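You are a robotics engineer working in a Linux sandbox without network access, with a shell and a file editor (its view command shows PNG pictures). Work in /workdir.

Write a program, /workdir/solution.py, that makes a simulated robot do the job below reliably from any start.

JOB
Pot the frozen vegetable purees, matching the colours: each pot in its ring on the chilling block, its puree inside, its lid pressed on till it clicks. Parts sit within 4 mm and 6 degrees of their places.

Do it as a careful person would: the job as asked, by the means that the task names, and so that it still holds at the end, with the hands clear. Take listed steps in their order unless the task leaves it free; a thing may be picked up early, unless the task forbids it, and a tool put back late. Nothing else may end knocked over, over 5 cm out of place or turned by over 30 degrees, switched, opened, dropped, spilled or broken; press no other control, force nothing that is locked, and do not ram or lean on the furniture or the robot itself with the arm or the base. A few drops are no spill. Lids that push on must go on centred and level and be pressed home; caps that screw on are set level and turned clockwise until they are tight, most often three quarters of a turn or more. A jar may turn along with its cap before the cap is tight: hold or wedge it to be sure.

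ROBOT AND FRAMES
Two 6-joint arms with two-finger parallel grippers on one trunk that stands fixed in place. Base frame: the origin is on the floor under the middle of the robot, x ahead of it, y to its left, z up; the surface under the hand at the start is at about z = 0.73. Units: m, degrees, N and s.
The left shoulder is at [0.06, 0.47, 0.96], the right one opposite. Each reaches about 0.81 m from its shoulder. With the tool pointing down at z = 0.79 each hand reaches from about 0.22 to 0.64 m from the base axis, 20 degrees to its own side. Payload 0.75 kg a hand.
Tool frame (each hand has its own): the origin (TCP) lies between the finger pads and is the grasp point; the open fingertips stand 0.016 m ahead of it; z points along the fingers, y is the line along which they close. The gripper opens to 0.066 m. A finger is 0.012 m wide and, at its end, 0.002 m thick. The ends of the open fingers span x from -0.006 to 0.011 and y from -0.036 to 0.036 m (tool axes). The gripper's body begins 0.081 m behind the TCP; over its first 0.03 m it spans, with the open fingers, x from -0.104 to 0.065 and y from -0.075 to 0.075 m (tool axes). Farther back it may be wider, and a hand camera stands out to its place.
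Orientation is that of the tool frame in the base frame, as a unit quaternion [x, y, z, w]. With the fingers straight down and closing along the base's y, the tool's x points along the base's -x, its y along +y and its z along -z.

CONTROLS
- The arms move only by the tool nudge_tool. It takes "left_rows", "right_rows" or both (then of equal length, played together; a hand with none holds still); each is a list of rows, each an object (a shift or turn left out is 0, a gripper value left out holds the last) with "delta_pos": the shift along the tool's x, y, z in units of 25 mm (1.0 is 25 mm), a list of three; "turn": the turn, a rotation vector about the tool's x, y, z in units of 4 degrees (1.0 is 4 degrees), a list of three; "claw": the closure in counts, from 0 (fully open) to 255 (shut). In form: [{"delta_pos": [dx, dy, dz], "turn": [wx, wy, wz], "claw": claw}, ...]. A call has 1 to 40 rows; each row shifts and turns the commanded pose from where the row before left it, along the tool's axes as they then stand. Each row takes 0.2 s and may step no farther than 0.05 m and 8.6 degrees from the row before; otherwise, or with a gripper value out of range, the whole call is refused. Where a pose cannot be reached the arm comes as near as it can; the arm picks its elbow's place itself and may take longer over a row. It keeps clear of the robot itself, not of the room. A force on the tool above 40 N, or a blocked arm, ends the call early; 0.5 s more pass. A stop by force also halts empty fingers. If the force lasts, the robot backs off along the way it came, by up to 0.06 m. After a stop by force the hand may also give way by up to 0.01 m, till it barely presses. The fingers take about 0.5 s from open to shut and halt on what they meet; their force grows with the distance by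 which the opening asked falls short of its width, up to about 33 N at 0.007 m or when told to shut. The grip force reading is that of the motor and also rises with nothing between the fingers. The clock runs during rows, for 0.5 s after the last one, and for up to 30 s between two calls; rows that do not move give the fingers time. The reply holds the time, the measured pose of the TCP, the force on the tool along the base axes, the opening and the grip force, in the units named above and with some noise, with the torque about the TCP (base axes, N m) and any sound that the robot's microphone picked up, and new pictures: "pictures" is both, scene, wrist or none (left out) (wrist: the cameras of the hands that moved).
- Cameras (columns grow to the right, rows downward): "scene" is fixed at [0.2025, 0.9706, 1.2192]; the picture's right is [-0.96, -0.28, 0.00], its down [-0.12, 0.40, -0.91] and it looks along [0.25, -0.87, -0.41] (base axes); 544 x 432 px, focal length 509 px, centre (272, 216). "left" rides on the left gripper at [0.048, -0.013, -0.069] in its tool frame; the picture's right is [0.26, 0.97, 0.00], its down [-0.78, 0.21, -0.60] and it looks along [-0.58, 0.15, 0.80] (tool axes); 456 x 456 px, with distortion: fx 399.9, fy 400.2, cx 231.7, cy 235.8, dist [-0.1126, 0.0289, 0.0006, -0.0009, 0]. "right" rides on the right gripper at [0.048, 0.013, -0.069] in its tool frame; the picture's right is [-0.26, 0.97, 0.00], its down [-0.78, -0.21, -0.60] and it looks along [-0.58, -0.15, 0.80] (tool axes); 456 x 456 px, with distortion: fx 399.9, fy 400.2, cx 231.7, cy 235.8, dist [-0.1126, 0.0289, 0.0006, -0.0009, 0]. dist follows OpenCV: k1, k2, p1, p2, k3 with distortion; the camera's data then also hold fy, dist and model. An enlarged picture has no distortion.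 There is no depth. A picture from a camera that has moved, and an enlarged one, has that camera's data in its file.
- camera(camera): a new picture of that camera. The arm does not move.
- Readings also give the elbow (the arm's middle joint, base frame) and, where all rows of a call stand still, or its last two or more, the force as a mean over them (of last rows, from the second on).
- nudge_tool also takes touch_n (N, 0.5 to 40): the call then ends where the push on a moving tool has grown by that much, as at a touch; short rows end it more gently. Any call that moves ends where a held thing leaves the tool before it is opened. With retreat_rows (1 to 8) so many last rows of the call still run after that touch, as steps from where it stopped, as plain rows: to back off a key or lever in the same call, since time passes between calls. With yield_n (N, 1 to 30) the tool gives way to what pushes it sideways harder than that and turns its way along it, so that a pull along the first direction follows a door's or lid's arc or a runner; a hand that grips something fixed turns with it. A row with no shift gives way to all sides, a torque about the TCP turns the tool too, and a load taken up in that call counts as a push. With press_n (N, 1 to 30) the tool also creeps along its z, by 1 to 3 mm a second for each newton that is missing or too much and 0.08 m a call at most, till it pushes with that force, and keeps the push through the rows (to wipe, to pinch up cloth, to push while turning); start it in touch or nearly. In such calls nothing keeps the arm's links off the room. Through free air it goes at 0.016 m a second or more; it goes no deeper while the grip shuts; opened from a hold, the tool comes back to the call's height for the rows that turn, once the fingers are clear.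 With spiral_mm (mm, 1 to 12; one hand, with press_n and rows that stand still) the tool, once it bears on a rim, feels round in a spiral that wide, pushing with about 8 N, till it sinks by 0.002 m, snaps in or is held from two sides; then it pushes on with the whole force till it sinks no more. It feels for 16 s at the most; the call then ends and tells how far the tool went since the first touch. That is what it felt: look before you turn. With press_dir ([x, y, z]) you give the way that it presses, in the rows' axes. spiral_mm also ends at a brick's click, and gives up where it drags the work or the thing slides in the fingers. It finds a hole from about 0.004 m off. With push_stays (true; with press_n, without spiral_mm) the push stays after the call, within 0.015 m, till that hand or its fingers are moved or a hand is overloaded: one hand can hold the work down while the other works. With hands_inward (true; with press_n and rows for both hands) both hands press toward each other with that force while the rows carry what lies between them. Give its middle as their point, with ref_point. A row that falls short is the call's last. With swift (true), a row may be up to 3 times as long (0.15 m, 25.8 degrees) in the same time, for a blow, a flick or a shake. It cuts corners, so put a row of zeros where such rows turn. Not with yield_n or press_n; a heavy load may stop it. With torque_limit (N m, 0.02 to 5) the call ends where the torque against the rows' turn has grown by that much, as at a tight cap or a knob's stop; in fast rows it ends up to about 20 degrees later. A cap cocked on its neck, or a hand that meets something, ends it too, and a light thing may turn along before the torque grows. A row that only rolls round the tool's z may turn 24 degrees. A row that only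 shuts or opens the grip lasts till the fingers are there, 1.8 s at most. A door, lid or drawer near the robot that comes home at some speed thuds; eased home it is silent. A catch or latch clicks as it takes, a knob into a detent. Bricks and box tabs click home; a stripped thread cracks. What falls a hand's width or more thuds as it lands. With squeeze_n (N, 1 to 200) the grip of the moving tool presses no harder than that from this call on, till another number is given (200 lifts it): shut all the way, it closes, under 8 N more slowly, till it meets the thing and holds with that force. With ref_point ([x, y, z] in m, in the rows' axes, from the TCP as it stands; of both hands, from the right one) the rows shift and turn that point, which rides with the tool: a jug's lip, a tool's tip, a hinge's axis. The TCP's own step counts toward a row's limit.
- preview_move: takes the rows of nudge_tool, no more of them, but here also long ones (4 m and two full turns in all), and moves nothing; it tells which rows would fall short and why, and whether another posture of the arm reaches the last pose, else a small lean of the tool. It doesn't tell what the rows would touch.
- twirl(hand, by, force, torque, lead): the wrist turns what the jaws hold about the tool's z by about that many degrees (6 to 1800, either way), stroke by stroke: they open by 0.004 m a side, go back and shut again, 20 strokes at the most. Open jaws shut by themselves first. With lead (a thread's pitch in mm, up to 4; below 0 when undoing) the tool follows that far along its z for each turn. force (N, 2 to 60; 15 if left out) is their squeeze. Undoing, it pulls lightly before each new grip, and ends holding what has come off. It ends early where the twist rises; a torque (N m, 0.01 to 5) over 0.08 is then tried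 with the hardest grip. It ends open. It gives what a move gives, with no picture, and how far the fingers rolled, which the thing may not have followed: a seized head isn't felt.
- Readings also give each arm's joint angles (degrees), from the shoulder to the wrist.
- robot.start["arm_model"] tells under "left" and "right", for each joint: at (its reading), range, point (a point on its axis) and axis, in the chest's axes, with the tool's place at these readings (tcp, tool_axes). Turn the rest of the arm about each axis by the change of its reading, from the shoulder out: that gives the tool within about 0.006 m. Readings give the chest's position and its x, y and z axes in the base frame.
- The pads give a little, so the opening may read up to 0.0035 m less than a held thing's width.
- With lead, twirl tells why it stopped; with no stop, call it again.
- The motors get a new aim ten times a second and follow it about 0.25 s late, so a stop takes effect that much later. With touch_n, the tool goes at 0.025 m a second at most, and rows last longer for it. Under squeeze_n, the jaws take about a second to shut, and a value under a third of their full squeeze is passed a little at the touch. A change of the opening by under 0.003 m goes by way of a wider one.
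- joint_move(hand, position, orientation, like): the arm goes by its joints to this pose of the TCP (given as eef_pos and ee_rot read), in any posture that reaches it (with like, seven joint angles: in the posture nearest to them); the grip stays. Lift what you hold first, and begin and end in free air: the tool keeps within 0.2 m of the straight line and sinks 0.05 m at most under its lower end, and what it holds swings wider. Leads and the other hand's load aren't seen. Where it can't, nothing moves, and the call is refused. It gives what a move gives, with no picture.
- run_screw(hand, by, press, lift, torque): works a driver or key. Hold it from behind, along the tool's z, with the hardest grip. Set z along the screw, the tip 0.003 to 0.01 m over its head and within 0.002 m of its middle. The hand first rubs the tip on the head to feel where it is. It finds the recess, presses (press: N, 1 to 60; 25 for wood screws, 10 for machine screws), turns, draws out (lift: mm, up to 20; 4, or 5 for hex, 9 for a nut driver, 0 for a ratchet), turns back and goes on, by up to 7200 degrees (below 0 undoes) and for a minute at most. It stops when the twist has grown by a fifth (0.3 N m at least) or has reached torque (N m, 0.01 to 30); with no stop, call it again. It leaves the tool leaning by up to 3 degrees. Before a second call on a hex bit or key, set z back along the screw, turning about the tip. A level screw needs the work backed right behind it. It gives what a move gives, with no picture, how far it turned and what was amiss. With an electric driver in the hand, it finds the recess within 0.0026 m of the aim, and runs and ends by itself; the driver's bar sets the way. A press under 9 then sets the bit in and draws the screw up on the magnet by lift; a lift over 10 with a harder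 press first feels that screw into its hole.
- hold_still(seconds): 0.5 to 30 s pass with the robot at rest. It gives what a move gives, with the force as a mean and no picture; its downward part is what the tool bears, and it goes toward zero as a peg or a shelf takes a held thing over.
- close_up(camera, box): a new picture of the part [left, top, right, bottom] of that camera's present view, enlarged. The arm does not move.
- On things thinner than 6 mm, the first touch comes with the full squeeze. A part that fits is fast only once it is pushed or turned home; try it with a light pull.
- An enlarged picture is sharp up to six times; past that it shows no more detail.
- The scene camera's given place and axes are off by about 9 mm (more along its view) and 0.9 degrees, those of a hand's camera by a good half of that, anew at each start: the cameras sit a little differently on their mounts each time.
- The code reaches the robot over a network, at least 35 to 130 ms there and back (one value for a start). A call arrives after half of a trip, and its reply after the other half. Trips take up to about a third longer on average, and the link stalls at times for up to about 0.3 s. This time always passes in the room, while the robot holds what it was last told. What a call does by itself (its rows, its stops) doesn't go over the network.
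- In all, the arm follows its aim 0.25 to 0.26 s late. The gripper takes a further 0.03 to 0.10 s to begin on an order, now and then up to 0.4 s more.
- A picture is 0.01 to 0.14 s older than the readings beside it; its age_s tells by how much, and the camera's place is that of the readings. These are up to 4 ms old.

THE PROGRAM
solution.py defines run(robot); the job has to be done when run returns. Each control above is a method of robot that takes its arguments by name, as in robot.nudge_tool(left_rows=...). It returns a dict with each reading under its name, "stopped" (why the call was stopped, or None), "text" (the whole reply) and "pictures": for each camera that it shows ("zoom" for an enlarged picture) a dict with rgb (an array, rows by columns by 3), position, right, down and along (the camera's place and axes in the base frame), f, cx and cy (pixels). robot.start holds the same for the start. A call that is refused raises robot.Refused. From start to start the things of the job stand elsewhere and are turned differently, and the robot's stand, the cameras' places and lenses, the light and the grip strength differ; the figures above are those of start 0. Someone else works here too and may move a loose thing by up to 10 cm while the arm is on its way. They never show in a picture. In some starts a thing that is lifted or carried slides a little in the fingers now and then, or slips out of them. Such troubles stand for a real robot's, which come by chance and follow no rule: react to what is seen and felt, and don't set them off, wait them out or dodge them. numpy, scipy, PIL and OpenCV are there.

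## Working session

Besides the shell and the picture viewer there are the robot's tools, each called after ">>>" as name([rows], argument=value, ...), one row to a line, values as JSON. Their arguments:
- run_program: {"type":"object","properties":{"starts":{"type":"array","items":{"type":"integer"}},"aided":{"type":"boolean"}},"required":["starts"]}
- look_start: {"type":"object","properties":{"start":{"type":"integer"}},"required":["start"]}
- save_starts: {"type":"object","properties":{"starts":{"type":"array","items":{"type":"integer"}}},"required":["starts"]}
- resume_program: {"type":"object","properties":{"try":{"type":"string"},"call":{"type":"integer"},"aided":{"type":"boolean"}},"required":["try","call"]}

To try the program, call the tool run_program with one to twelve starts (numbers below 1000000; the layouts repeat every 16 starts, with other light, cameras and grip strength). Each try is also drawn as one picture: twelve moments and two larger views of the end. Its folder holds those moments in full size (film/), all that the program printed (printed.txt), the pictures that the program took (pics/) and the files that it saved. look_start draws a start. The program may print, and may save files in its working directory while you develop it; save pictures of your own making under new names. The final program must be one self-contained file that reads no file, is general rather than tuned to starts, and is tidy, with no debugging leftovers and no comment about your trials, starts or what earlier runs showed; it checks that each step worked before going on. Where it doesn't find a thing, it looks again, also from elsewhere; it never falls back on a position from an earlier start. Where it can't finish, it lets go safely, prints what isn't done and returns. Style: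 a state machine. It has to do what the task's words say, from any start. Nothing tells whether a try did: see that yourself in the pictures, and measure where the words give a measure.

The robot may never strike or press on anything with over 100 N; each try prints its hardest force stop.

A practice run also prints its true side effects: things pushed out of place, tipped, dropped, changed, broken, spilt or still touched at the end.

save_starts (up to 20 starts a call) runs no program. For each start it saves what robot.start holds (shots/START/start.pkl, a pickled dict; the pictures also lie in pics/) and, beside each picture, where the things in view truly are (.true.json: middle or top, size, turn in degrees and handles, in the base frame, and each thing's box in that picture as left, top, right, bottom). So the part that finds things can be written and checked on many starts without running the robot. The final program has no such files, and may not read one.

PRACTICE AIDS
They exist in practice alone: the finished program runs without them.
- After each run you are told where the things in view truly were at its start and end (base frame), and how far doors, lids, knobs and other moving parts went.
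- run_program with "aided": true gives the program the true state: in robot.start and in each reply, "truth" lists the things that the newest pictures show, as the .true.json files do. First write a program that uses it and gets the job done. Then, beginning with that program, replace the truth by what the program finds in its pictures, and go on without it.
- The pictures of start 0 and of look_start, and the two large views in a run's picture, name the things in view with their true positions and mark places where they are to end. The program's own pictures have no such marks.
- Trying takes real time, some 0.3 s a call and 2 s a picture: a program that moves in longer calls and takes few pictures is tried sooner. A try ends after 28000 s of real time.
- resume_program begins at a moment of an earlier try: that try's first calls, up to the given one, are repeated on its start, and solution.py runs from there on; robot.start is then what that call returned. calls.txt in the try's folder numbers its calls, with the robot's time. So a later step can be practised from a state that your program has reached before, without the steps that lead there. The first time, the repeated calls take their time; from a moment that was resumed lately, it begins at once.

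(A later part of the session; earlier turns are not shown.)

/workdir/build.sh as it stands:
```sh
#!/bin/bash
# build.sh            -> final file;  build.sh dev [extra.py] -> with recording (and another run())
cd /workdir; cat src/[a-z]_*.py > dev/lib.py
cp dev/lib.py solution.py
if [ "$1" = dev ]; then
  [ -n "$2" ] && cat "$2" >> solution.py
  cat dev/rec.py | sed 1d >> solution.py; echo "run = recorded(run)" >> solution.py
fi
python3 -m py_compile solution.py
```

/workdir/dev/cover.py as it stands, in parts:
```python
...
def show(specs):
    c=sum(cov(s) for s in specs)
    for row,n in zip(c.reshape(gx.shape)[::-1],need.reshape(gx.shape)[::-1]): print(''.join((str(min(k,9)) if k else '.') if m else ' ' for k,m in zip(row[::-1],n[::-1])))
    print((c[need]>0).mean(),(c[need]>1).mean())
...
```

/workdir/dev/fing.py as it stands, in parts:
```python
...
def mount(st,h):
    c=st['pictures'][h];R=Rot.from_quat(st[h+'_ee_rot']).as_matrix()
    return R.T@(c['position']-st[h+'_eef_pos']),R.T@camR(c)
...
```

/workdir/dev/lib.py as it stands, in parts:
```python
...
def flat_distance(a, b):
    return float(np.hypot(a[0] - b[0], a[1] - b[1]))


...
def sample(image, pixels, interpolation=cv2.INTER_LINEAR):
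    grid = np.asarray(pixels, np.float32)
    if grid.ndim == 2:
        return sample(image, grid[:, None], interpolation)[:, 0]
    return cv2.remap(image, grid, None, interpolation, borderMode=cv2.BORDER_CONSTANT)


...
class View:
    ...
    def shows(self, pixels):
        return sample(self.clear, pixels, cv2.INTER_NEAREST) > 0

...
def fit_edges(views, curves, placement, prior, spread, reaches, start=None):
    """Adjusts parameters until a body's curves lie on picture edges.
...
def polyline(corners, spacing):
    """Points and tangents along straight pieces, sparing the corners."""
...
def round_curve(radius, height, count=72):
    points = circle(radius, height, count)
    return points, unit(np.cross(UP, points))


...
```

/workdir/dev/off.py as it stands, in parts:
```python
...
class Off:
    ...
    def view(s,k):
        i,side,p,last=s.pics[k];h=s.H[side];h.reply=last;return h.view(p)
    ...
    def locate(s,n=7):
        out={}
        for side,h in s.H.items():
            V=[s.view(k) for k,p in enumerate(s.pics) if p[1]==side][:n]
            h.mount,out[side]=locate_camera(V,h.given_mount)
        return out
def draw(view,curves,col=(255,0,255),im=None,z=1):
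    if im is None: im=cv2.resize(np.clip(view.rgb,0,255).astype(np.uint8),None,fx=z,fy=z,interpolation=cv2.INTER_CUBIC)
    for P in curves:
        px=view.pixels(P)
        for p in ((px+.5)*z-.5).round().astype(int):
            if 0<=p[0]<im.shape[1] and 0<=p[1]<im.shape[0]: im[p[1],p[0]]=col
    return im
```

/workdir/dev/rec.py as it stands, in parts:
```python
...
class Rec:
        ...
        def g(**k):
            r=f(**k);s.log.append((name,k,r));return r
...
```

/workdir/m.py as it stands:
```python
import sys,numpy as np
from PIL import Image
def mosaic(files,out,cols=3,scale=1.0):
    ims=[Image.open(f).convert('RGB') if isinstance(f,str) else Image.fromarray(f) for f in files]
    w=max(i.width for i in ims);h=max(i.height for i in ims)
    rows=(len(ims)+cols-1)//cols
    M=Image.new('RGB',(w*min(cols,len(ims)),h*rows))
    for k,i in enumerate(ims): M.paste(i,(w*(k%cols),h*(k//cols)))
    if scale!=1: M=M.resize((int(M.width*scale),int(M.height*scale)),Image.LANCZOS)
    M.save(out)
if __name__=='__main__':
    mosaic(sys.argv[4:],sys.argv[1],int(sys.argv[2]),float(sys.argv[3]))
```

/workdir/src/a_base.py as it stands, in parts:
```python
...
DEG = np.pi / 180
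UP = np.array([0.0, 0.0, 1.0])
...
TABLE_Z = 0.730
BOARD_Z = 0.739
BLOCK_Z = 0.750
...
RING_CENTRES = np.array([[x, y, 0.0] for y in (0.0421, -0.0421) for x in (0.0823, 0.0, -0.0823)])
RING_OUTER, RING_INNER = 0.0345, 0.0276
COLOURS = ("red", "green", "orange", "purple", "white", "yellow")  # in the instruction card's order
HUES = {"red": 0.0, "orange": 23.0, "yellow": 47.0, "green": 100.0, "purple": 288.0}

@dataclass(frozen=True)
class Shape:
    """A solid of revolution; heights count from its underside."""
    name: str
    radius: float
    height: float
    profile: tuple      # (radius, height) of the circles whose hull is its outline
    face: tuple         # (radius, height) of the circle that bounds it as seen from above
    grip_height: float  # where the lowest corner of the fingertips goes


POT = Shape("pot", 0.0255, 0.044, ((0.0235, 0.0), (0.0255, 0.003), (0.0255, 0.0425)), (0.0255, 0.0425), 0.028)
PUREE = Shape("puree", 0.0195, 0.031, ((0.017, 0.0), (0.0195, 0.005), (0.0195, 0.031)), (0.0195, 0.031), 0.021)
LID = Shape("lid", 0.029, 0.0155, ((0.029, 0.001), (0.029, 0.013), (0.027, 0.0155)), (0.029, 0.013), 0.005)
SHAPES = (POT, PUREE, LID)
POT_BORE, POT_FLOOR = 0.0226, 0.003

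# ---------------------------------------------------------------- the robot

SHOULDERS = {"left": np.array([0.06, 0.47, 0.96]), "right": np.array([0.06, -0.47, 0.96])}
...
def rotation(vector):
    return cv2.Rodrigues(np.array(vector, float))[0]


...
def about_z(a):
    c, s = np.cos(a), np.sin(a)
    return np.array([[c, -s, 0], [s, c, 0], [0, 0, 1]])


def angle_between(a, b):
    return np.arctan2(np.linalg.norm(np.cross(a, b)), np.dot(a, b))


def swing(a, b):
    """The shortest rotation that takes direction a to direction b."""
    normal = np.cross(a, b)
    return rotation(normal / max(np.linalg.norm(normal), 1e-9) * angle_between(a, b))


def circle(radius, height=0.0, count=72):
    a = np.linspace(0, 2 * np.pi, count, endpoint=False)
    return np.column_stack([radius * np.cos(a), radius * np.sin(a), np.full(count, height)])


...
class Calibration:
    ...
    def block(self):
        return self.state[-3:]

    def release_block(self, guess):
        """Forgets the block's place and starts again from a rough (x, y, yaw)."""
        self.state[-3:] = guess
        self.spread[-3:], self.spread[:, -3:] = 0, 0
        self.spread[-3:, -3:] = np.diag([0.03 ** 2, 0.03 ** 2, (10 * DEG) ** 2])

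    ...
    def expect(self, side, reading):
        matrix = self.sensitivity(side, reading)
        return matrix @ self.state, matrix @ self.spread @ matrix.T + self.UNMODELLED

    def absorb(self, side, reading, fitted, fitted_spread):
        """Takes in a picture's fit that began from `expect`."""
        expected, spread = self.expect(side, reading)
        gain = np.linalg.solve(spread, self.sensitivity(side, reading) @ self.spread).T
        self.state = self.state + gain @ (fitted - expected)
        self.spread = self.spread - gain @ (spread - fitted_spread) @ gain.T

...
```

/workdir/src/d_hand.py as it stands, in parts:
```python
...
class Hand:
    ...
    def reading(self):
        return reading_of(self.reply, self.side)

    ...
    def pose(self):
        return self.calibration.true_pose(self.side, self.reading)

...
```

```bash
cd /workdir; python3 - <<'E'
p='src/a_base.py';s=open(p).read()
a=s.index('@dataclass(frozen=True)\nclass Shape');b=s.index('# ---------------------------------------------------------------- the robot')
s=s[:a]+'''@dataclass(frozen=True)
class Shape:
    """A solid of revolution; heights count from its underside."""
    name: str
    radius: float
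    height: float
    profile: tuple      # (radius, height) of the circles whose hull it is, from the bottom up
    marks: tuple        # (radius, height) of further circles that show on its top
    grip_height: float  # where the lowest corner of the fingertips goes


POT_BORE, POT_FLOOR = 0.0226, 0.003
POT = Shape("pot", 0.0255, 0.044, ((0.0235, 0.0), (0.0255, 0.003), (0.0255, 0.0425), (0.0245, 0.044)),
            ((POT_BORE, 0.0435),), 0.028)
PUREE = Shape("puree", 0.0195, 0.031, ((0.017, 0.0), (0.0195, 0.005), (0.0195, 0.0308)), ((0.0193, 0.031),), 0.021)
LID = Shape("lid", 0.029, 0.0155, ((0.029, 0.0), (0.029, 0.013), (0.027, 0.0155)), ((0.020, 0.0155),), 0.005)
SHAPES = (POT, PUREE, LID)

'''+s[b:]
open(p,'w').write(s)
E
cat > src/c_scene.py <<'E'


# ---------------------------------------------------------------- the parts

@dataclass(eq=False)
class Part:
    shape: Shape
    middle: np.ndarray
    axis: np.ndarray = field(default_factory=UP.copy)
    colour: str = ""

    @property
    def name(self):
        return f"{self.colour} {self.shape.name}"

    @property
    def foot(self):
        return self.middle - self.axis * self.shape.height / 2

    @property
    def top(self):
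        return self.middle + self.axis * self.shape.height / 2

    @property
    def tilt(self):
        return angle_between(self.axis, UP)

    def points(self, local):
        return local @ swing(UP, self.axis).T + self.foot

    def body(self, margin=0.0):
        radius = self.shape.radius + margin
        return self.points(np.vstack([circle(radius, -margin, 24), circle(radius, self.shape.height + margin, 24)]))

    def moved(self, pose):
        """The part as a frame with this pose carries it."""
        return replace(self, middle=pose[0] + pose[1] @ self.middle, axis=pose[1] @ self.axis)

    def relative_to(self, pose):
        return self.moved((-pose[1].T @ pose[0], pose[1].T))


def shape_curves(shape, eye):
    """A shape's outline and the marks on its top, as seen from a place in its own frame."""
    distance, azimuth = np.hypot(eye[0], eye[1]), np.arctan2(eye[1], eye[0])
    corners = np.array([(0.0, 0.0), *shape.profile, (0.0, shape.profile[-1][1])])
    normals = np.diff(corners, axis=0)[:, ::-1] * [1, -1]
    out = circle(1.0) @ eye
    facing = (out[:, None] - corners[:-1, 0]) * normals[:, 0] + (eye[2] - corners[:-1, 1]) * normals[:, 1] > 0
    pieces = []
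    for k, (radius, height) in enumerate(shape.profile):
        points, tangents = round_curve(radius, height)
        on_outline = facing[:, k] != facing[:, k + 1]
        pieces.append((points[on_outline], tangents[on_outline]))
    if distance > shape.radius:
        low, high = (f(height for radius, height in shape.profile if radius == shape.radius) for f in (min, max))
        steepness = distance / np.linalg.norm(eye)
        for sign in (1, -1):
            side = about_z(azimuth + sign * np.arccos(shape.radius / distance))[:, 0] * shape.radius
            pieces.append(polyline([side + UP * low, side + UP * high], 0.002 / steepness))
    curves = {"outline": tuple(np.vstack(part) for part in zip(*pieces))}
    if eye[2] > shape.height + 0.2 * distance:
        curves["marks"] = tuple(np.vstack(part) for part in zip(*(round_curve(*mark) for mark in shape.marks)))
    return curves


def fit_part(views, guess, shift_spread, tilt_spread, reaches):
    """The part near `guess` that best explains the pictures, and the fit behind it."""
    frame = swing(UP, guess.axis)

    def part_at(values):
        turn = frame @ rotation([values[3], values[4], 0.0])
        return turn, guess.middle + values[:3]

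    def placement(view, values):
        turn, middle = part_at(values)
        return view.axes.T @ turn, view.axes.T @ (middle - turn[:, 2] * guess.shape.height / 2 - view.eye)

    spread = np.diag(np.r_[np.broadcast_to(shift_spread, 3), tilt_spread, tilt_spread] ** 2)
    fit = fit_edges(views, lambda _, turn, shift: shape_curves(guess.shape, -turn.T @ shift), placement,
                    np.zeros(5), spread, reaches)
    turn, middle = part_at(fit.values)
    return replace(guess, middle=middle, axis=turn[:, 2]), fit


def tint(colours):
    """Hue in degrees and saturation of the more vivid of these pixels; glare and shade count little."""
    chroma = colours.max(1) - colours.min(1)
    vividness = chroma / (colours.max(1) + 25)
    mean = colours[vividness >= np.quantile(vividness, 0.6)].mean(0)
    hue, saturation, _ = cv2.cvtColor(mean.astype(np.float32)[None, None], cv2.COLOR_RGB2HSV)[0, 0]
    return float(hue), float(saturation)


def colour_costs(colours):
    """How badly each of COLOURS suits these pixels."""
    hue, saturation = tint(colours)
    costs = []
    for colour in COLOURS:
        if colour == "white":
            warmth = np.cos((hue - 40) * DEG) > 0.7
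            costs.append((max(saturation - 0.2 * warmth, 0) / 0.12) ** 2)
        else:
            miss = (hue - HUES[colour] + 180) % 360 - 180
            width, least = (30, 0.3) if colour in ("green", "purple") else (9, 0.55)
            costs.append((miss / width) ** 2 + (max(least - saturation, 0) / 0.15) ** 2)
    return np.minimum(costs, 25)


def skin(view, part):
    """Colours of the pixels that show the part."""
    shape = part.shape
    radii = (shape.radius - 0.0015, POT_BORE - 0.002) if shape is POT else shape.radius * np.array([0.3, 0.6, 0.8, 0.9])
    return view.colours(part.points(np.vstack([circle(radius, shape.height, 36) for radius in radii])))


class Plan:
    """A picture redrawn as a level plane seen from above, for finding circles."""
    PIXEL = 0.001

    def __init__(self, view, height, reach=0.3):
        ahead = view.axes[:, 2]
        self.height = height
        self.corner = (view.eye + ahead * (height - view.eye[2]) / min(ahead[2], -0.5))[:2] - reach
        count = int(2 * reach / self.PIXEL)
        pixels = view.pixels(self.places(np.moveaxis(np.indices((count, count)), 0, -1)))
        self.shown = cv2.erode(view.shows(pixels).astype(np.float32), np.ones((5, 5)))
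        image = cv2.GaussianBlur(sample(view.channels, pixels), (0, 0), 0.8)
        along_x, along_y = (cv2.Sobel(image, cv2.CV_32F, *order, scale=0.125) for order in ((0, 1), (1, 0)))
        weight = self.shown / ((along_x ** 2 + along_y ** 2).sum(2) + (1.5 * view.grain) ** 2)
        self.field = (along_x ** 2 - along_y ** 2).sum(2) * weight, 2 * (along_x * along_y).sum(2) * weight

    def places(self, cells):
        flat = self.corner + cells * self.PIXEL
        return np.concatenate([flat, np.full(flat.shape[:-1] + (1,), self.height)], axis=-1)

    def circles(self, radius, width=0.001):
        """For each cell, how well edges follow a circle around it, from -1 to 1."""
        half = int((radius + 3 * width) / self.PIXEL)
        x, y = (np.indices((2 * half + 1,) * 2) - half) * self.PIXEL
        ring = np.exp(-0.5 * ((np.hypot(x, y) - radius) / width) ** 2).astype(np.float32)
        ring /= ring.sum()
        double = 2 * np.arctan2(y, x)
        match = sum(cv2.filter2D(part, -1, ring * wave(double).astype(np.float32), borderType=cv2.BORDER_CONSTANT)
                    for part, wave in zip(self.field, (np.cos, np.sin)))
        return match / np.maximum(cv2.filter2D(self.shown, -1, ring, borderType=cv2.BORDER_CONSTANT), 0.7)

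    def peaks(self, score, least, apart):
        crest = cv2.dilate(score, np.ones((2 * int(apart / self.PIXEL) + 1,) * 2))
        return self.places(np.argwhere((score >= crest) & (score > least)))


@dataclass
class Sighting:
    part: Part
    quality: float
    costs: np.ndarray


def quality_of(fit):
    """How convincingly a fitted shape shows in the picture, from 0 to 1."""
    return fit.support["outline"] * min(1.0, 0.3 + fit.seen["outline"])


def spot_parts(view, shapes=SHAPES):
    """Everything in a picture that looks like a standing or leaning part."""
    plan = Plan(view, 0.765)
    sightings = []
    for shape in shapes:
        top_z = (TABLE_Z + BOARD_Z) / 2 + shape.height
        scale = (view.eye[2] - plan.height) / (view.eye[2] - top_z)
        for place in plan.peaks(plan.circles(shape.radius * scale, 0.0015), 0.18, 0.02):
            top = view.eye + (place - view.eye) / scale
            guess = Part(shape, top - UP * shape.height / 2)
            fits = [fit_part([view], guess, [0.01, 0.01, 0.006], spread, reaches)
                    for spread, reaches in ((2 * DEG, (4, 3, 2)), (15 * DEG, (8, 6, 4, 3, 2)))]
            part, fit = max(fits, key=lambda found: quality_of(found[1]))
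            colours = skin(view, part)
            if len(colours) > 20:
                sightings.append(Sighting(part, quality_of(fit), colour_costs(colours)))
                sightings[-1].fit = fit; sightings[-1].tint = tint(colours)
    return sightings


# ---------------------------------------------------------------- the block

def on_block(block, points):
    return points @ about_z(block[2]).T + [block[0], block[1], BLOCK_Z]


def spot_block(view):
    """A rough (x, y, yaw) of the block in this picture, and how well its six rings show."""
    plan = Plan(view, BLOCK_Z)
    rings = cv2.dilate(plan.circles(RING_OUTER, 0.0015) + plan.circles(RING_INNER, 0.0015), np.ones((5, 5)))[::2, ::2]
    padded, count = np.pad(rings, 50), len(rings)
    best = (-np.inf, None)
    for yaw in np.arange(0, 180, 1.5) * DEG:
        cells = 50 + np.round(RING_CENTRES @ about_z(yaw).T / (2 * plan.PIXEL)).astype(int)
        total = sum(padded[i:i + count, j:j + count] for i, j, _ in cells) / 12
        if total.max() > best[0]:
            best = total.max(), np.r_[plan.places(2 * np.array(np.unravel_index(total.argmax(), total.shape)))[:2], yaw]
    return best[1], best[0]


def fit_block(view, expected, spread, reaches, start=None):
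    """Fits the error of the hand's reading and the block's place, as Calibration orders them."""
    rings = [(points + centre, tangents) for centre in RING_CENTRES
             for points, tangents in (round_curve(RING_OUTER, 0.0, 36), round_curve(RING_INNER, 0.0, 36))]
    curves = {"rings": tuple(np.vstack(part) for part in zip(*rings))}

    def placement(_, values):
        position, tool = view.reading[0] + values[:3], rotation(values[3:6]) @ view.reading[1]
        eye, axes = position + tool @ view.mount[0], tool @ view.mount[1]
        return axes.T @ about_z(values[8]), axes.T @ (on_block(values[6:], np.zeros(3)) - eye)

    return fit_edges([view], lambda *_: curves, placement, expected, spread, reaches, start)
E
./build.sh
cat > dev/t_blk.py <<'E'
from off import *
def calib(o,verbose=False):
    o.locate();first=True
    V=[o.view(k) for k in range(len(o.pics))]
    for side in SHOULDERS:
        for k in [k for k,p in enumerate(o.pics) if p[1]==side][::-1]:
            v=o.view(k);t=time.time();g,sc=spot_block(v)
            if sc<.25:
                if verbose: print('   ',side,k,'%.2f'%sc)
                continue
            if first: o.cal.release_block(g);first=False
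            e,S=o.cal.expect(side,v.reading)
            g[2]=e[8]+(g[2]-e[8]+np.pi/2)%np.pi-np.pi/2
            f=fit_block(v,e,S,(8,5,3,2,2),np.r_[e[:6],g])
            o.cal.absorb(side,v.reading,f.values,f.spread)
            if verbose: print('   ',side,k,'%.2f'%sc,'sup %.2f seen %.2f'%(f.support['rings'],f.seen['rings']),'innov',(f.values-e)[:3]*1000,(f.values-e)[3:6]/DEG,'block',o.cal.block*[1000,1000,1/DEG],'%.2fs'%(time.time()-t))
if __name__=='__main__':
  for s in range(1,9):
    o=Off(f'/workdir/runs/008_start{s}/log.pkl');calib(o,s<3);b=o.truth['chilling block']
    print(s,o.cal.block*[1000,1000,1/DEG],b['centre'],b['yaw'])
E
cd dev; python3 t_blk.py
```

```text
    left 7 0.92 sup 0.95 seen 0.89 innov [-2.71 -0.77  1.16] [-1.24  1.65  1.03] block [527.12  -5.96  90.62] 0.26s
    left 6 0.34 sup 0.00 seen 0.00 innov [ -85.42 -285.32    9.72] [  0.77   3.65 -96.2 ] block [ 249.48 -317.6    17.68] 0.24s
    left 5 0.43 sup 0.00 seen 0.00 innov [-150.02  224.02  -49.32] [23.51 28.18 70.85] block [ 92.29 -23.09  97.25] 0.24s
    left 4 0.47 sup 0.22 seen 1.00 innov [ 69.89 -61.29  -7.8 ] [  6.51 -12.29 -26.6 ] block [  91.02 -118.82   65.12] 0.26s
    left 3 0.31 sup 0.23 seen 1.00 innov [-13.1  -13.84   9.75] [-0.49 -5.17  5.04] block [  80.34 -119.79   68.32] 0.25s
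    left 2 0.31 sup 0.25 seen 0.86 innov [  8.13  17.82 -21.59] [-2.03  7.73 -6.52] block [  86.32 -116.71   64.86] 0.25s
    left 1 0.26 sup 0.27 seen 1.00 innov [  7.02 -11.86   0.75] [-12.51   2.64   8.13] block [  81.91 -123.51   69.34] 0.25s
    left 0 0.24
    right 15 0.89 sup 0.19 seen 0.94 innov [-224.84  -53.06   15.55] [-15.12  49.5  -16.31] block [ 118.01 -116.53   70.31] 0.27s
    right 14 0.30 sup 0.20 seen 1.00 innov [ 25.03  27.97 137.22] [ 23.02 -17.15  -6.8 ] block [ 73.37 -35.98  65.21] 0.27s
    right 13 0.20
    right 12 0.21
    right 11 0.25 sup 0.17 seen 1.00 innov [ 73.25 -60.63 -24.39] [-14.89   0.05   6.19] block [156.16 -35.02  70.06] 0.25s
    right 10 0.19
    right 9 0.16
    right 8 0.16
1 [156.16 -35.02  70.06] [0.53, 0.0, 0.74] -90.0
    left 7 0.90 sup 0.95 seen 0.84 innov [-0.87  3.3   0.03] [ 1.71  0.13 -0.35] block [551.82  16.9   91.16] 0.26s
    left 6 0.36 sup 0.24 seen 0.54 innov [  2.23 -42.21  31.95] [ -2.85  -2.74 -24.86] block [537.63 -48.76  68.55] 0.24s
    left 5 0.40 sup 0.21 seen 0.39 innov [ -7.03 110.29   6.65] [ 9.91  6.68 20.01] block [505.32  53.58  79.94] 0.47s
    left 4 0.84 sup 0.26 seen 0.93 innov [-22.85 -78.76   6.95] [-1.22 -6.95 -2.05] block [455.36 -14.97  76.99] 0.28s
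    left 3 0.30 sup 0.22 seen 1.00 innov [-85.71 -40.42  29.16] [-11.77  -0.94   7.38] block [357.26  15.79  80.97] 0.27s
    left 2 0.28 sup 0.26 seen 0.83 innov [-6.48 64.34 -1.84] [-3.34  8.68 -1.15] block [395.    70.58  83.88] 0.25s
    left 1 0.29 sup 0.20 seen 1.00 innov [-3.   16.86 23.11] [-12.7    2.22   1.8 ] block [403.89  90.72  85.99] 0.25s
    left 0 0.25 sup 0.14 seen 0.72 innov [ 0.9  -6.54 19.01] [-6.78 -0.1  -4.4 ] block [396.47  88.06  83.67] 0.26s
    right 15 0.82 sup 0.90 seen 0.79 innov [-113.77   82.65    6.53] [ 0.22  1.33 -2.66] block [437.37  89.89  86.54] 0.26s
    right 14 0.28 sup 0.16 seen 1.00 innov [  8.67  30.11 138.14] [17.33 -8.51 -0.19] block [431.11 106.82  84.77] 0.26s
    right 13 0.29 sup 0.20 seen 0.79 innov [ 72.95 -56.92  33.34] [-10.23 -10.31 -23.58] block [423.42  68.61  83.28] 0.26s
    right 12 0.87 sup 0.21 seen 0.91 innov [-16.72 -12.93  -4.04] [-0.52  3.21  3.62] block [427.53  59.35  84.02] 0.27s
    right 11 0.40 sup 0.26 seen 1.00 innov [-19.18  -3.3    7.03] [2.75 3.06 0.52] block [418.56  45.02  83.36] 0.26s
    right 10 0.27 sup 0.19 seen 1.00 innov [-13.04  -7.1   12.41] [12.13  9.82  1.98] block [410.97  28.54  83.23] 0.26s
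    right 9 0.25
    right 8 0.22
2 [410.97  28.54  83.23] [0.555, 0.015, 0.74] -88.0
3 [387.75 -59.72  76.85] [0.524, 0.006, 0.74] -81.0
4 [581.79 171.78 187.59] [0.546, -0.009, 0.74] -96.0
5 [577.16  36.86  92.24] [0.553, 0.009, 0.74] -97.0
6 [340.15 -28.22 -30.98] [0.48, -0.002, 0.74] 0.0
7 [485.82 -15.17  85.82] [0.507, 0.008, 0.74] -94.0
8 [326.6  167.01  55.52] [0.448, -0.003, 0.74] 99.0
```

```bash
cd /workdir/dev; sed -i 's/if sc<.25:/if sc<.6:/; s/if verbose: print(.   .,side,k,.%.2f.%sc)$/pass/; s/calib(o,s<3)/calib(o,True)/' t_blk.py; python3 t_blk.py
```

```text
    left 7 0.92 sup 0.95 seen 0.89 innov [-2.71 -0.77  1.16] [-1.24  1.65  1.03] block [527.12  -5.96  90.62] 0.29s
    left 4 0.95 sup 0.95 seen 0.95 innov [-0.45 -3.9   0.82] [ 0.05 -0.02 -1.9 ] block [524.91 -10.75  89.24] 0.25s
    right 15 0.89 sup 0.94 seen 0.91 innov [-1.56 -0.63  4.05] [1.92 0.43 0.03] block [530.59  -2.69  89.72] 0.24s
    right 12 0.82 sup 0.92 seen 0.86 innov [2.43 0.72 0.46] [-0.1 -0.1  0.9] block [532.6   -1.1   90.21] 0.23s
1 [532.6   -1.1   90.21] [0.53, 0.0, 0.74] -90.0
    left 7 0.90 sup 0.95 seen 0.84 innov [-0.87  3.3   0.03] [ 1.71  0.13 -0.35] block [551.82  16.9   91.16] 0.35s
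    left 4 0.88 sup 0.97 seen 0.91 innov [1.04 0.46 0.4 ] [0.04 0.   0.34] block [552.4   17.24  91.28] 0.41s
    right 15 0.82 sup 0.96 seen 0.79 innov [-3.35  5.15  4.32] [-0.44 -1.12  1.79] block [553.44  16.41  91.27] 0.25s
    right 12 0.89 sup 0.95 seen 0.91 innov [ 2.41  0.29 -0.  ] [-0.14 -0.2   0.47] block [555.48  18.13  91.74] 0.22s
2 [555.48  18.13  91.74] [0.555, 0.015, 0.74] -88.0
    left 7 0.91 sup 0.94 seen 0.87 innov [-1.7  -3.94  3.  ] [-2.88  1.41  1.36] block [522.22  -0.89  96.78] 0.24s
    left 4 0.95 sup 0.95 seen 0.96 innov [1.66 0.01 0.42] [-0.03 -0.13  1.44] block [523.34   0.08  97.93] 0.24s
    left 3 0.61 sup 0.21 seen 0.53 innov [-4.13  0.74 -0.08] [-0.09  0.36 -3.09] block [516.98   2.32  95.1 ] 0.23s
    right 15 0.93 sup 0.93 seen 0.94 innov [-2.71  2.32  0.7 ] [-2.09 -1.49 -1.66] block [522.41   2.53  95.72] 0.24s
    right 12 0.92 sup 0.92 seen 0.89 innov [ 4.65 -0.9   0.36] [-0.18  0.03  0.49] block [527.42   4.88  96.44] 0.23s
3 [527.42   4.88  96.44] [0.524, 0.006, 0.74] -81.0
    left 7 0.88 sup 0.96 seen 0.84 innov [ 0.8  -4.46 -0.58] [-2.2  -0.08  0.41] block [549.86 -12.68  82.55] 0.23s
    left 4 0.97 sup 0.97 seen 0.97 innov [-1.81  0.5   1.64] [-0.22  0.03  1.12] block [548.86  -9.81  83.68] 0.23s
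    right 15 0.91 sup 0.93 seen 0.83 innov [ 3.32 -4.75 -0.48] [ 1.12  1.43 -2.6 ] block [547.94  -9.15  83.76] 0.20s
    right 12 0.91 sup 0.93 seen 0.92 innov [-1.02  0.65  0.69] [0.02 0.03 0.18] block [547.12  -9.51  83.65] 0.19s
4 [547.12  -9.51  83.65] [0.546, -0.009, 0.74] -96.0
    left 7 0.73 sup 0.96 seen 0.78 innov [ 3.25 -6.78  6.95] [-3.06 -1.51  0.04] block [563.29   8.41  82.02] 0.25s
    left 4 0.95 sup 0.96 seen 1.00 innov [2.47 0.11 0.42] [ 0.04 -0.17  0.8 ] block [564.83   8.67  82.48] 0.24s
    right 15 0.88 sup 0.93 seen 0.80 innov [ 5.69 -4.24  1.43] [ 1.66  1.15 -1.11] block [559.61   7.25  81.79] 0.28s
    right 12 0.92 sup 0.95 seen 0.94 innov [-0.05  0.73  0.93] [-0.02  0.14  0.99] block [559.83   7.68  82.06] 0.24s
5 [559.83   7.68  82.06] [0.553, 0.009, 0.74] -97.0
    left 7 0.92 sup 0.94 seen 1.00 innov [ 3.09 -3.23  2.19] [-1.   -1.59 -0.48] block [485.72   0.71  -1.52] 0.26s
    left 4 0.95 sup 0.94 seen 1.00 innov [1.12 2.73 0.88] [-0.15 -0.05  2.92] block [487.66   3.59   0.85] 0.34s
    right 15 0.95 sup 0.89 seen 1.00 innov [4.21 0.43 1.25] [ 0.49  0.24 -1.94] block [482.37  -2.64   0.53] 0.24s
    right 12 0.95 sup 0.87 seen 1.00 innov [0.54 0.   0.26] [ 0.08  0.05 -0.2 ] block [482.32  -2.35   0.46] 0.24s
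6 [482.32  -2.35   0.46] [0.48, -0.002, 0.74] 0.0
    left 7 0.93 sup 0.95 seen 0.92 innov [-4.13 -0.44  1.62] [-1.67  2.62  1.69] block [498.72   0.93  85.78] 0.26s
    left 4 0.85 sup 0.96 seen 0.83 innov [-0.15 -3.22  0.33] [ 0.1  -0.03 -1.37] block [497.41  -2.36  84.83] 0.25s
    right 15 0.86 sup 0.92 seen 0.90 innov [-3.84 11.43  7.69] [-0.4  -4.8   2.93] block [509.55   3.26  86.32] 0.27s
    right 12 0.80 sup 0.91 seen 0.80 innov [3.15 0.07 0.29] [-0.24 -0.4  -1.21] block [510.76   4.35  86.22] 0.23s
7 [510.76   4.35  86.22] [0.507, 0.008, 0.74] -94.0
    left 7 0.79 sup 0.90 seen 0.88 innov [ 0.66  5.84 -2.12] [ 3.63 -0.94 -1.2 ] block [443.29   2.09  98.95] 0.23s
    left 5 0.67 sup 0.99 seen 0.66 innov [ 0.49 -1.91  0.09] [-0.14  0.06  0.35] block [445.27   0.31  99.27] 0.24s
    left 4 0.64 sup 0.21 seen 0.78 innov [-30.96  28.78   3.04] [-1.48  2.48 -2.61] block [427.81  36.1   97.14] 0.25s
    right 15 0.89 sup 0.84 seen 0.87 innov [-19.69  29.59   3.83] [ 1.13 -0.05 -1.76] block [428.46  24.67  96.84] 0.25s
    right 12 0.92 sup 0.87 seen 0.94 innov [ 7.69 -0.11 -0.37] [-0.83 -0.2   0.6 ] block [436.89  28.02  98.04] 0.21s
8 [436.89  28.02  98.04] [0.448, -0.003, 0.74] 99.0
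```

```bash
cd /workdir/dev; sed -i "s/            o.cal.absorb(side,v.reading,f.values,f.spread)/            if f.support['rings']>.6: o.cal.absorb(side,v.reading,f.values,f.spread)/" t_blk.py
cat >> off.py <<'E'
VEG={'tomato':'red','pea':'green','carrot':'orange','beetroot':'purple','potato':'white','pumpkin':'yellow'}
def label(n):
    w=n.split()
    if 'lid' in w: return w[0],LID
    if 'pot' in w: return w[0],POT
    if 'puree' in w: return VEG[w[1]],PUREE
def true_parts(o,layout=None):
    T=dict(o.truth)
    if layout is not None:
        for f in glob.glob(f'/workdir/shots/{layout}/pics/*.true.json'):
            j=json.load(open(f))
            for t in (j if isinstance(j,list) else j.get('things',[])): T.setdefault(t['name'],t)
    out=[]
    for n,t in T.items():
        if label(n):
            c,sh=label(n);p=Part(sh,np.array(t['centre']),colour=c);p.t=t.get('tilt',0);out.append(p)
    return out
def part_curves(view,p):
    R=swing(UP,p.axis);return [p.points(c[0]) for c in shape_curves(p.shape,R.T@(view.eye-p.foot)).values()]
E
cat > t_parts.py <<'E'
from t_blk import *
rows=[]
for s in range(1,9):
    o=Off(f'/workdir/runs/008_start{s}/log.pkl');calib(o);T=true_parts(o,s);t=time.time();S=[]
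    for k in range(len(o.pics)):
        v=o.view(k)
        for g in spot_parts(v): g.k=k;S.append(g)
    print(s,len(T),len(S),'%.1fs'%(time.time()-t))
    for g in S:
        p=min(T,key=lambda p:flat_distance(p.middle,g.part.middle));d=flat_distance(p.middle,g.part.middle)
        rows.append((s,g.k,g.part.shape.name,p.name if d<.02 else None,p.t,g.part.middle,(g.part.middle-p.middle)*1000,g.part.tilt/DEG,g.quality,g.fit.support,g.fit.seen,g.tint,g.costs))
    for p in T:
        best=[r for r in rows if r[0]==s and r[3]==p.name]
        good=max([r for r in best if r[2]==p.shape.name],key=lambda r:r[8],default=None);bad=max([r for r in best if r[2]!=p.shape.name],key=lambda r:r[8],default=None)
        if not good or good[8]<.8 or (bad and bad[8]>good[8]-.15) or COLOURS[good[12].argmin()]!=p.colour: print('  ',p.name,p.t,good and ('v%d q %.2f m %.2f tilt %.0f'%(good[1],good[8],good[9].get('marks',0),good[7]),good[6],np.round(good[11],2)),bad and (bad[2],'v%d q %.2f m %.2f'%(bad[1],bad[8],bad[9].get('marks',0))))
pickle.dump(rows,open('rows.pkl','wb'))
E
python3 t_parts.py
```

```text
1 15 1982 30.9s
   purple pot 0 ('v6 q 0.96 m 1.00 tilt 13', array([ 6.04, -4.15, -5.62]), array([301.12,   0.62])) ('puree', 'v6 q 1.00 m 1.00')
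   orange lid 0 ('v14 q 1.00 m 0.38 tilt 1', array([ 5.82, -2.37, -7.44]), array([24.04,  0.88])) ('pot', 'v10 q 0.99 m 0.26')
   red lid 10 ('v11 q 1.00 m 0.19 tilt 1', array([ 3.12,  0.24, -4.11]), array([4.73, 0.84])) ('pot', 'v11 q 0.95 m 0.17')
2 15 1795 26.5s
   green pot 0 ('v2 q 0.93 m 0.65 tilt 1', array([-2.57,  5.31, -4.7 ]), array([93.04,  0.74])) ('lid', 'v1 q 0.82 m 0.39')
   yellow pot 0 ('v3 q 1.00 m 0.99 tilt 0', array([-1.25,  4.98,  0.43]), array([41.6 ,  0.93])) ('lid', 'v3 q 1.00 m 0.26')
   purple pot 13 ('v4 q 0.89 m 0.56 tilt 14', array([-1.46,  4.19, -0.4 ]), array([303.27,   0.68])) ('puree', 'v13 q 0.89 m 0.85')
   orange lid 0 ('v9 q 1.00 m 0.69 tilt 1', array([ 4.42,  4.84, -3.17]), array([22.71,  0.86])) ('pot', 'v9 q 1.00 m 0.00')
3 16 1962 28.9s
   orange pot 14 ('v2 q 0.99 m 0.82 tilt 15', array([ 2.39, -4.5 , -0.75]), array([19.8 ,  0.92])) ('puree', 'v2 q 0.86 m 0.76')
   green pot 0 ('v13 q 0.85 m 0.79 tilt 0', array([ 3.31, -3.76,  0.76]), array([97.87,  0.77])) ('puree', 'v6 q 0.88 m 0.58')
   green lid 0 ('v9 q 0.99 m 0.75 tilt 4', array([-3.1 , -3.48, -6.18]), array([99.82,  0.6 ])) ('pot', 'v10 q 0.89 m 0.31')
   yellow lid 0 ('v11 q 1.00 m 0.76 tilt 1', array([-1.28, -6.64, -5.71]), array([48.82,  0.82])) ('pot', 'v10 q 0.97 m 0.25')
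4 15 2197 35.9s
   orange pot 0 ('v1 q 1.00 m 1.00 tilt 1', array([ 1.2 , -0.06, -1.65]), array([22.95,  0.93])) ('puree', 'v2 q 0.86 m 0.96')
   green pot 0 ('v1 q 0.93 m 0.94 tilt 1', array([ 0.49,  0.5 , -1.97]), array([99.38,  0.75])) ('puree', 'v3 q 0.91 m 0.67')
5 15 1967 31.4s
   orange pot 0 ('v6 q 1.00 m 1.00 tilt 1', array([ 7.49, -2.84, -2.04]), array([21.81,  0.93])) ('puree', 'v2 q 0.95 m 0.57')
   white pot 0 ('v2 q 1.00 m 1.00 tilt 0', array([ 8.75, -2.91,  0.83]), array([35.85,  0.3 ])) ('puree', 'v2 q 0.92 m 1.00')
   green lid 0 ('v8 q 0.88 m 0.40 tilt 3', array([ 7.41, -0.79, -4.39]), array([89.64,  0.68])) ('pot', 'v10 q 0.82 m 0.26')
6 15 2029 33.3s
   orange lid 0 ('v10 q 1.00 m 0.82 tilt 2', array([ 2.56, -1.92, -3.08]), array([24.64,  0.84])) ('pot', 'v10 q 1.00 m 0.00')
   green lid 0 ('v10 q 0.92 m 0.67 tilt 19', array([ 0.75, -2.27, -2.58]), array([99.39,  0.58])) ('pot', 'v9 q 0.79 m 0.32')
   red lid 13 ('v5 q 1.00 m 0.86 tilt 3', array([ 4.85, -1.74, -6.18]), array([3.63, 0.78])) ('puree', 'v12 q 0.89 m 0.86')
7 16 1974 32.8s
   red pot 0 ('v7 q 0.96 m 1.00 tilt 1', array([ 2.51, -3.08, -0.05]), array([2.77, 0.91])) ('puree', 'v4 q 0.89 m 0.57')
   yellow pot 15 ('v0 q 0.99 m 1.00 tilt 15', array([ 5.1 , -1.42,  5.41]), array([45.9 ,  0.97])) ('puree', 'v1 q 0.95 m 0.60')
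   purple pot 0 ('v3 q 0.80 m 1.00 tilt 2', array([ 3.87, -0.4 ,  1.55]), array([296.63,   0.59])) ('puree', 'v3 q 0.91 m 0.99')
8 15 1785 31.5s
   red pot 0 ('v1 q 0.91 m 0.65 tilt 1', array([-4.97,  6.53,  0.33]), array([2.01, 0.89])) ('puree', 'v0 q 0.79 m 0.61')
   yellow pot 0 ('v1 q 1.00 m 1.00 tilt 0', array([-3.64,  9.41, -1.75]), array([47.14,  0.94])) ('puree', 'v2 q 0.87 m 1.00')
   orange lid 0 ('v9 q 0.97 m 0.88 tilt 0', array([ 0.76,  8.46, -1.39]), array([22.23,  0.72])) ('pot', 'v10 q 0.87 m 0.28')
```

```bash
cd /workdir/dev; cat > t_shape.py <<'E'
from t_blk import *
rows=pickle.load(open('rows.pkl','rb'))
for n in ('pot','puree','lid'):
    g=[r for r in rows if r[2]==n and r[3] and r[3].endswith(n) and r[8]>.85 and r[4]==0 and r[7]<3]
    dz=np.array([r[6][2] for r in g]);print(n,len(g),np.percentile(dz,[10,25,50,75,90]))
    for c in COLOURS:
        t=np.array([r[11] for r in rows if r[2]==n and r[3]==c+' '+n and r[8]>.8])
        if len(t): t[:,0]=(t[:,0]+60)%360-60 if c!='purple' else t[:,0];print('    ',c,len(t),np.percentile(t[:,0],[0,10,50,90,100]),np.percentile(t[:,1],[0,10,50,100]))
ims=[]
for s in (2,4,8):
    o=Off(f'/workdir/runs/008_start{s}/log.pkl');calib(o);T={(p.colour,p.shape):p for p in true_parts(o,s)}
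    l=pickle.load(open(f'/workdir/runs/005_start{s}/log.pkl','rb'))
    for i,(t,r) in enumerate(l):
        if isinstance(t,tuple) and r.get('pictures') and t[0] in SHOULDERS and label(t[1]):
            h=o.H[t[0]];h.reply=r;v=h.view(r['pictures'][t[0]]);p=T[label(t[1])]
            q,f=fit_part([v],p,.01,10*DEG,(40,25,15,8,5,3,2))
            print(s,i,t[1],p.t,(q.middle-p.middle)*1000,'tilt %.1f'%(q.tilt/DEG),'d %.3f'%np.linalg.norm(q.top-v.eye),{k:round(x,2) for k,x in f.support.items()},np.sqrt(np.diag(f.spread))*[1000,1000,1000,57,57])
            if s==2:
                c=v.pixels(q.middle).astype(int);im=draw(v,part_curves(v,q),z=2,col=(0,255,255));im=np.pad(im,((240,240),(240,240),(0,0)));ims.append(im[2*c[1]:2*c[1]+480,2*c[0]:2*c[0]+480])
mosaic(ims,'/workdir/v/a.png',4,.85)
E
python3 t_shape.py
```

```text
pot 84 [-2.86 -1.8  -0.21  0.95  1.97]
     red 25 [1.79 1.97 2.99 4.01 4.74] [0.79 0.84 0.87 0.91]
     green 16 [90.27 93.42 96.58 98.68 99.38] [0.63 0.67 0.73 0.77]
     orange 20 [19.17 19.75 21.47 23.07 24.27] [0.87 0.89 0.92 0.95]
     purple 18 [290.76 291.31 294.66 307.32 315.71] [0.59 0.62 0.67 0.74]
     white 19 [31.27 34.98 37.46 48.05 60.8 ] [0.04 0.06 0.17 0.3 ]
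     yellow 18 [40.55 41.97 43.99 46.05 47.14] [0.88 0.88 0.93 0.97]
puree 37 [-13.22 -11.33  -9.61  -7.92  -6.9 ]
     red 16 [0.55 1.65 3.56 4.72 5.28] [0.47 0.61 0.77 0.83]
     green 22 [ 83.22  91.27  99.44 102.73 105.46] [0.3  0.42 0.57 0.63]
     orange 25 [15.18 17.88 22.62 24.19 25.22] [0.45 0.54 0.75 0.86]
     purple 24 [279.76 286.66 294.41 313.21 325.33] [0.15 0.3  0.5  0.58]
     white 27 [ 14.2   26.83  35.13 112.75 198.64] [0.   0.02 0.08 0.21]
     yellow 22 [43.1  43.43 46.85 48.49 48.93] [0.37 0.61 0.8  0.84]
lid 32 [-7.58 -5.9  -4.87 -2.81 -1.36]
     red 23 [1.69 2.59 3.73 4.89 5.07] [0.67 0.71 0.79 0.84]
     green 20 [ 89.64  93.17  98.54 100.51 101.75] [0.52 0.57 0.61 0.68]
     orange 24 [19.78 20.54 23.93 25.18 25.49] [0.66 0.73 0.84 0.9 ]
     yellow 6 [47.54 47.71 48.37 48.69 48.82] [0.77 0.79 0.81 0.85]
2 10 frozen carrot puree 0 [ 0.13  3.56 -1.79] tilt 3.9 d 0.133 {'outline': np.float64(0.86), 'marks': np.float64(0.76)} [0.09 0.1  0.24 0.41 0.42]
2 11 frozen carrot puree 0 [ 1.66  4.29 -1.61] tilt 4.8 d 0.106 {'outline': np.float64(0.75), 'marks': np.float64(0.89)} [0.09 0.17 0.17 0.76 0.43]
2 14 red freezer pot 0 [-5.03  1.36  0.62] tilt 10.3 d 0.127 {'outline': np.float64(0.43), 'marks': np.float64(0.56)} [0.14 0.15 0.27 0.49 0.33]
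2 15 red freezer pot 0 [-4.14  4.88  1.26] tilt 9.2 d 0.097 {'outline': np.float64(0.35), 'marks': np.float64(0.71)} [0.31 0.28 0.23 0.99 1.12]
2 18 frozen potato puree 0 [-0.39  3.32 -1.18] tilt 3.5 d 0.138 {'outline': np.float64(0.96), 'marks': np.float64(0.82)} [0.1  0.1  0.25 0.41 0.43]
2 19 frozen potato puree 0 [ 1.66  3.66 -3.45] tilt 8.0 d 0.105 {'outline': np.float64(0.83), 'marks': np.float64(0.79)} [0.06 0.14 0.17 0.69 0.34]
2 22 purple freezer pot 13 [-3.16 -2.76  1.54] tilt 23.9 d 0.133 {'outline': np.float64(0.53), 'marks': np.float64(0.72)} [0.18 0.12 0.23 0.35 0.59]
2 23 purple freezer pot 13 [-2.89  3.49  1.68] tilt 12.8 d 0.101 {'outline': np.float64(0.99), 'marks': np.float64(0.42)} [0.05 0.07 0.14 0.24 0.15]
2 33 orange pot lid 0 [ 3.36  5.17 -7.56] tilt 51.0 d 0.136 {'outline': np.float64(0.43), 'marks': np.float64(0.28)} [0.26 0.15 0.68 1.21 0.87]
2 34 orange pot lid 0 [3.69 2.59 1.38] tilt 47.5 d 0.101 {'outline': np.float64(0.39), 'marks': np.float64(0.42)} [0.07 0.06 0.19 0.5  0.46]
2 37 red pot lid 0 [-4.73  7.06 -6.34] tilt 84.5 d 0.134 {'outline': np.float64(0.33), 'marks': np.float64(0.42)} [0.19 0.11 0.55 0.5  0.37]
2 38 red pot lid 0 [2.95 3.12 0.42] tilt 13.2 d 0.098 {'outline': np.float64(0.9), 'marks': np.float64(0.42)} [0.05 0.04 0.15 0.68 0.72]
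4 10 purple freezer pot 0 [-9.24  6.94  0.37] tilt 33.0 d 0.146 {'outline': np.float64(0.36), 'marks': np.float64(0.17)} [0.19 0.08 0.39 0.32 0.34]
4 11 purple freezer pot 0 [-13.02   9.89   7.11] tilt 47.2 d 0.105 {'outline': np.float64(0.14), 'marks': np.float64(0.33)} [0.1  0.13 0.33 0.42 0.27]
4 21 frozen carrot puree 0 [-0.21  0.16  0.17] tilt 5.8 d 0.155 {'outline': np.float64(0.87), 'marks': np.float64(0.79)} [0.12 0.11 0.34 0.43 0.44]
4 22 frozen carrot puree 0 [-0.02 -0.09 -2.78] tilt 1.4 d 0.125 {'outline': np.float64(0.81), 'marks': np.float64(0.88)} [0.26 0.08 0.22 0.35 1.17]
4 25 orange pot lid 0 [ 0.19 -2.53 -0.49] tilt 6.9 d 0.151 {'outline': np.float64(0.74), 'marks': np.float64(0.67)} [0.1  0.07 0.27 0.67 0.54]
4 26 orange pot lid 0 [-0.74 -2.41  1.86] tilt 3.3 d 0.120 {'outline': np.float64(0.93), 'marks': np.float64(0.88)} [0.05 0.06 0.2  0.66 0.63]
4 29 red pot lid 0 [ 0.08 -1.45  0.39] tilt 1.5 d 0.147 {'outline': np.float64(0.86), 'marks': np.float64(0.79)} [0.11 0.08 0.26 0.6  0.63]
4 30 red pot lid 0 [-0.15 -1.58  0.69] tilt 3.4 d 0.121 {'outline': np.float64(0.93), 'marks': np.float64(0.81)} [0.05 0.07 0.21 0.72 0.65]
8 10 white freezer pot 0 [-5.26 -7.87 -2.81] tilt 35.3 d 0.146 {'outline': np.float64(0.26), 'marks': np.float64(0.33)} [0.16 0.13 0.43 0.44 0.41]
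8 11 white freezer pot 0 [-4.85  7.82 -3.65] tilt 15.5 d 0.109 {'outline': np.float64(0.4), 'marks': np.float64(0.57)} [0.11 0.07 0.2  0.25 0.46]
8 14 purple freezer pot 0 [-3.81  9.01 -2.73] tilt 12.4 d 0.140 {'outline': np.float64(0.43), 'marks': np.float64(0.49)} [0.21 0.11 0.31 0.35 0.56]
8 15 purple freezer pot 0 [-4.14  2.23  0.74] tilt 12.0 d 0.104 {'outline': np.float64(0.58), 'marks': np.float64(0.18)} [0.19 0.2  0.34 0.81 0.69]
8 18 red pot lid 0 [-1.74  4.4  -1.37] tilt 4.4 d 0.131 {'outline': np.float64(0.85), 'marks': np.float64(0.61)} [0.08 0.08 0.3  0.64 0.67]
8 19 red pot lid 0 [-2.13  4.68 -0.88] tilt 6.6 d 0.109 {'outline': np.float64(0.97), 'marks': np.float64(0.79)} [0.05 0.05 0.17 0.66 0.69]
8 29 frozen carrot puree 0 [ 2.23  4.68 -0.32] tilt 6.9 d 0.138 {'outline': np.float64(0.75), 'marks': np.float64(0.5)} [0.13 0.09 0.38 0.43 0.38]
8 30 frozen carrot puree 0 [5.18 6.38 0.64] tilt 16.9 d 0.111 {'outline': np.float64(0.95), 'marks': np.float64(0.71)} [0.11 0.14 0.18 0.7  0.55]
8 33 frozen potato puree 0 [ 0.11  1.79 -6.55] tilt 2.8 d 0.156 {'outline': np.float64(0.94), 'marks': np.float64(0.75)} [0.1  0.1  0.29 0.34 0.43]
8 34 frozen potato puree 0 [ 0.3   1.72 -6.66] tilt 2.9 d 0.151 {'outline': np.float64(0.94), 'marks': np.float64(0.71)} [0.1  0.1  0.31 0.34 0.42]
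8 37 orange pot lid 0 [ 2.28  5.01 -2.42] tilt 25.9 d 0.196 {'outline': np.float64(0.81), 'marks': np.float64(0.33)} [0.26 0.19 0.77 2.08 2.93]
8 38 orange pot lid 0 [1.6  4.15 0.19] tilt 4.4 d 0.151 {'outline': np.float64(0.93), 'marks': np.float64(0.81)} [0.1  0.08 0.25 0.66 0.66]
```

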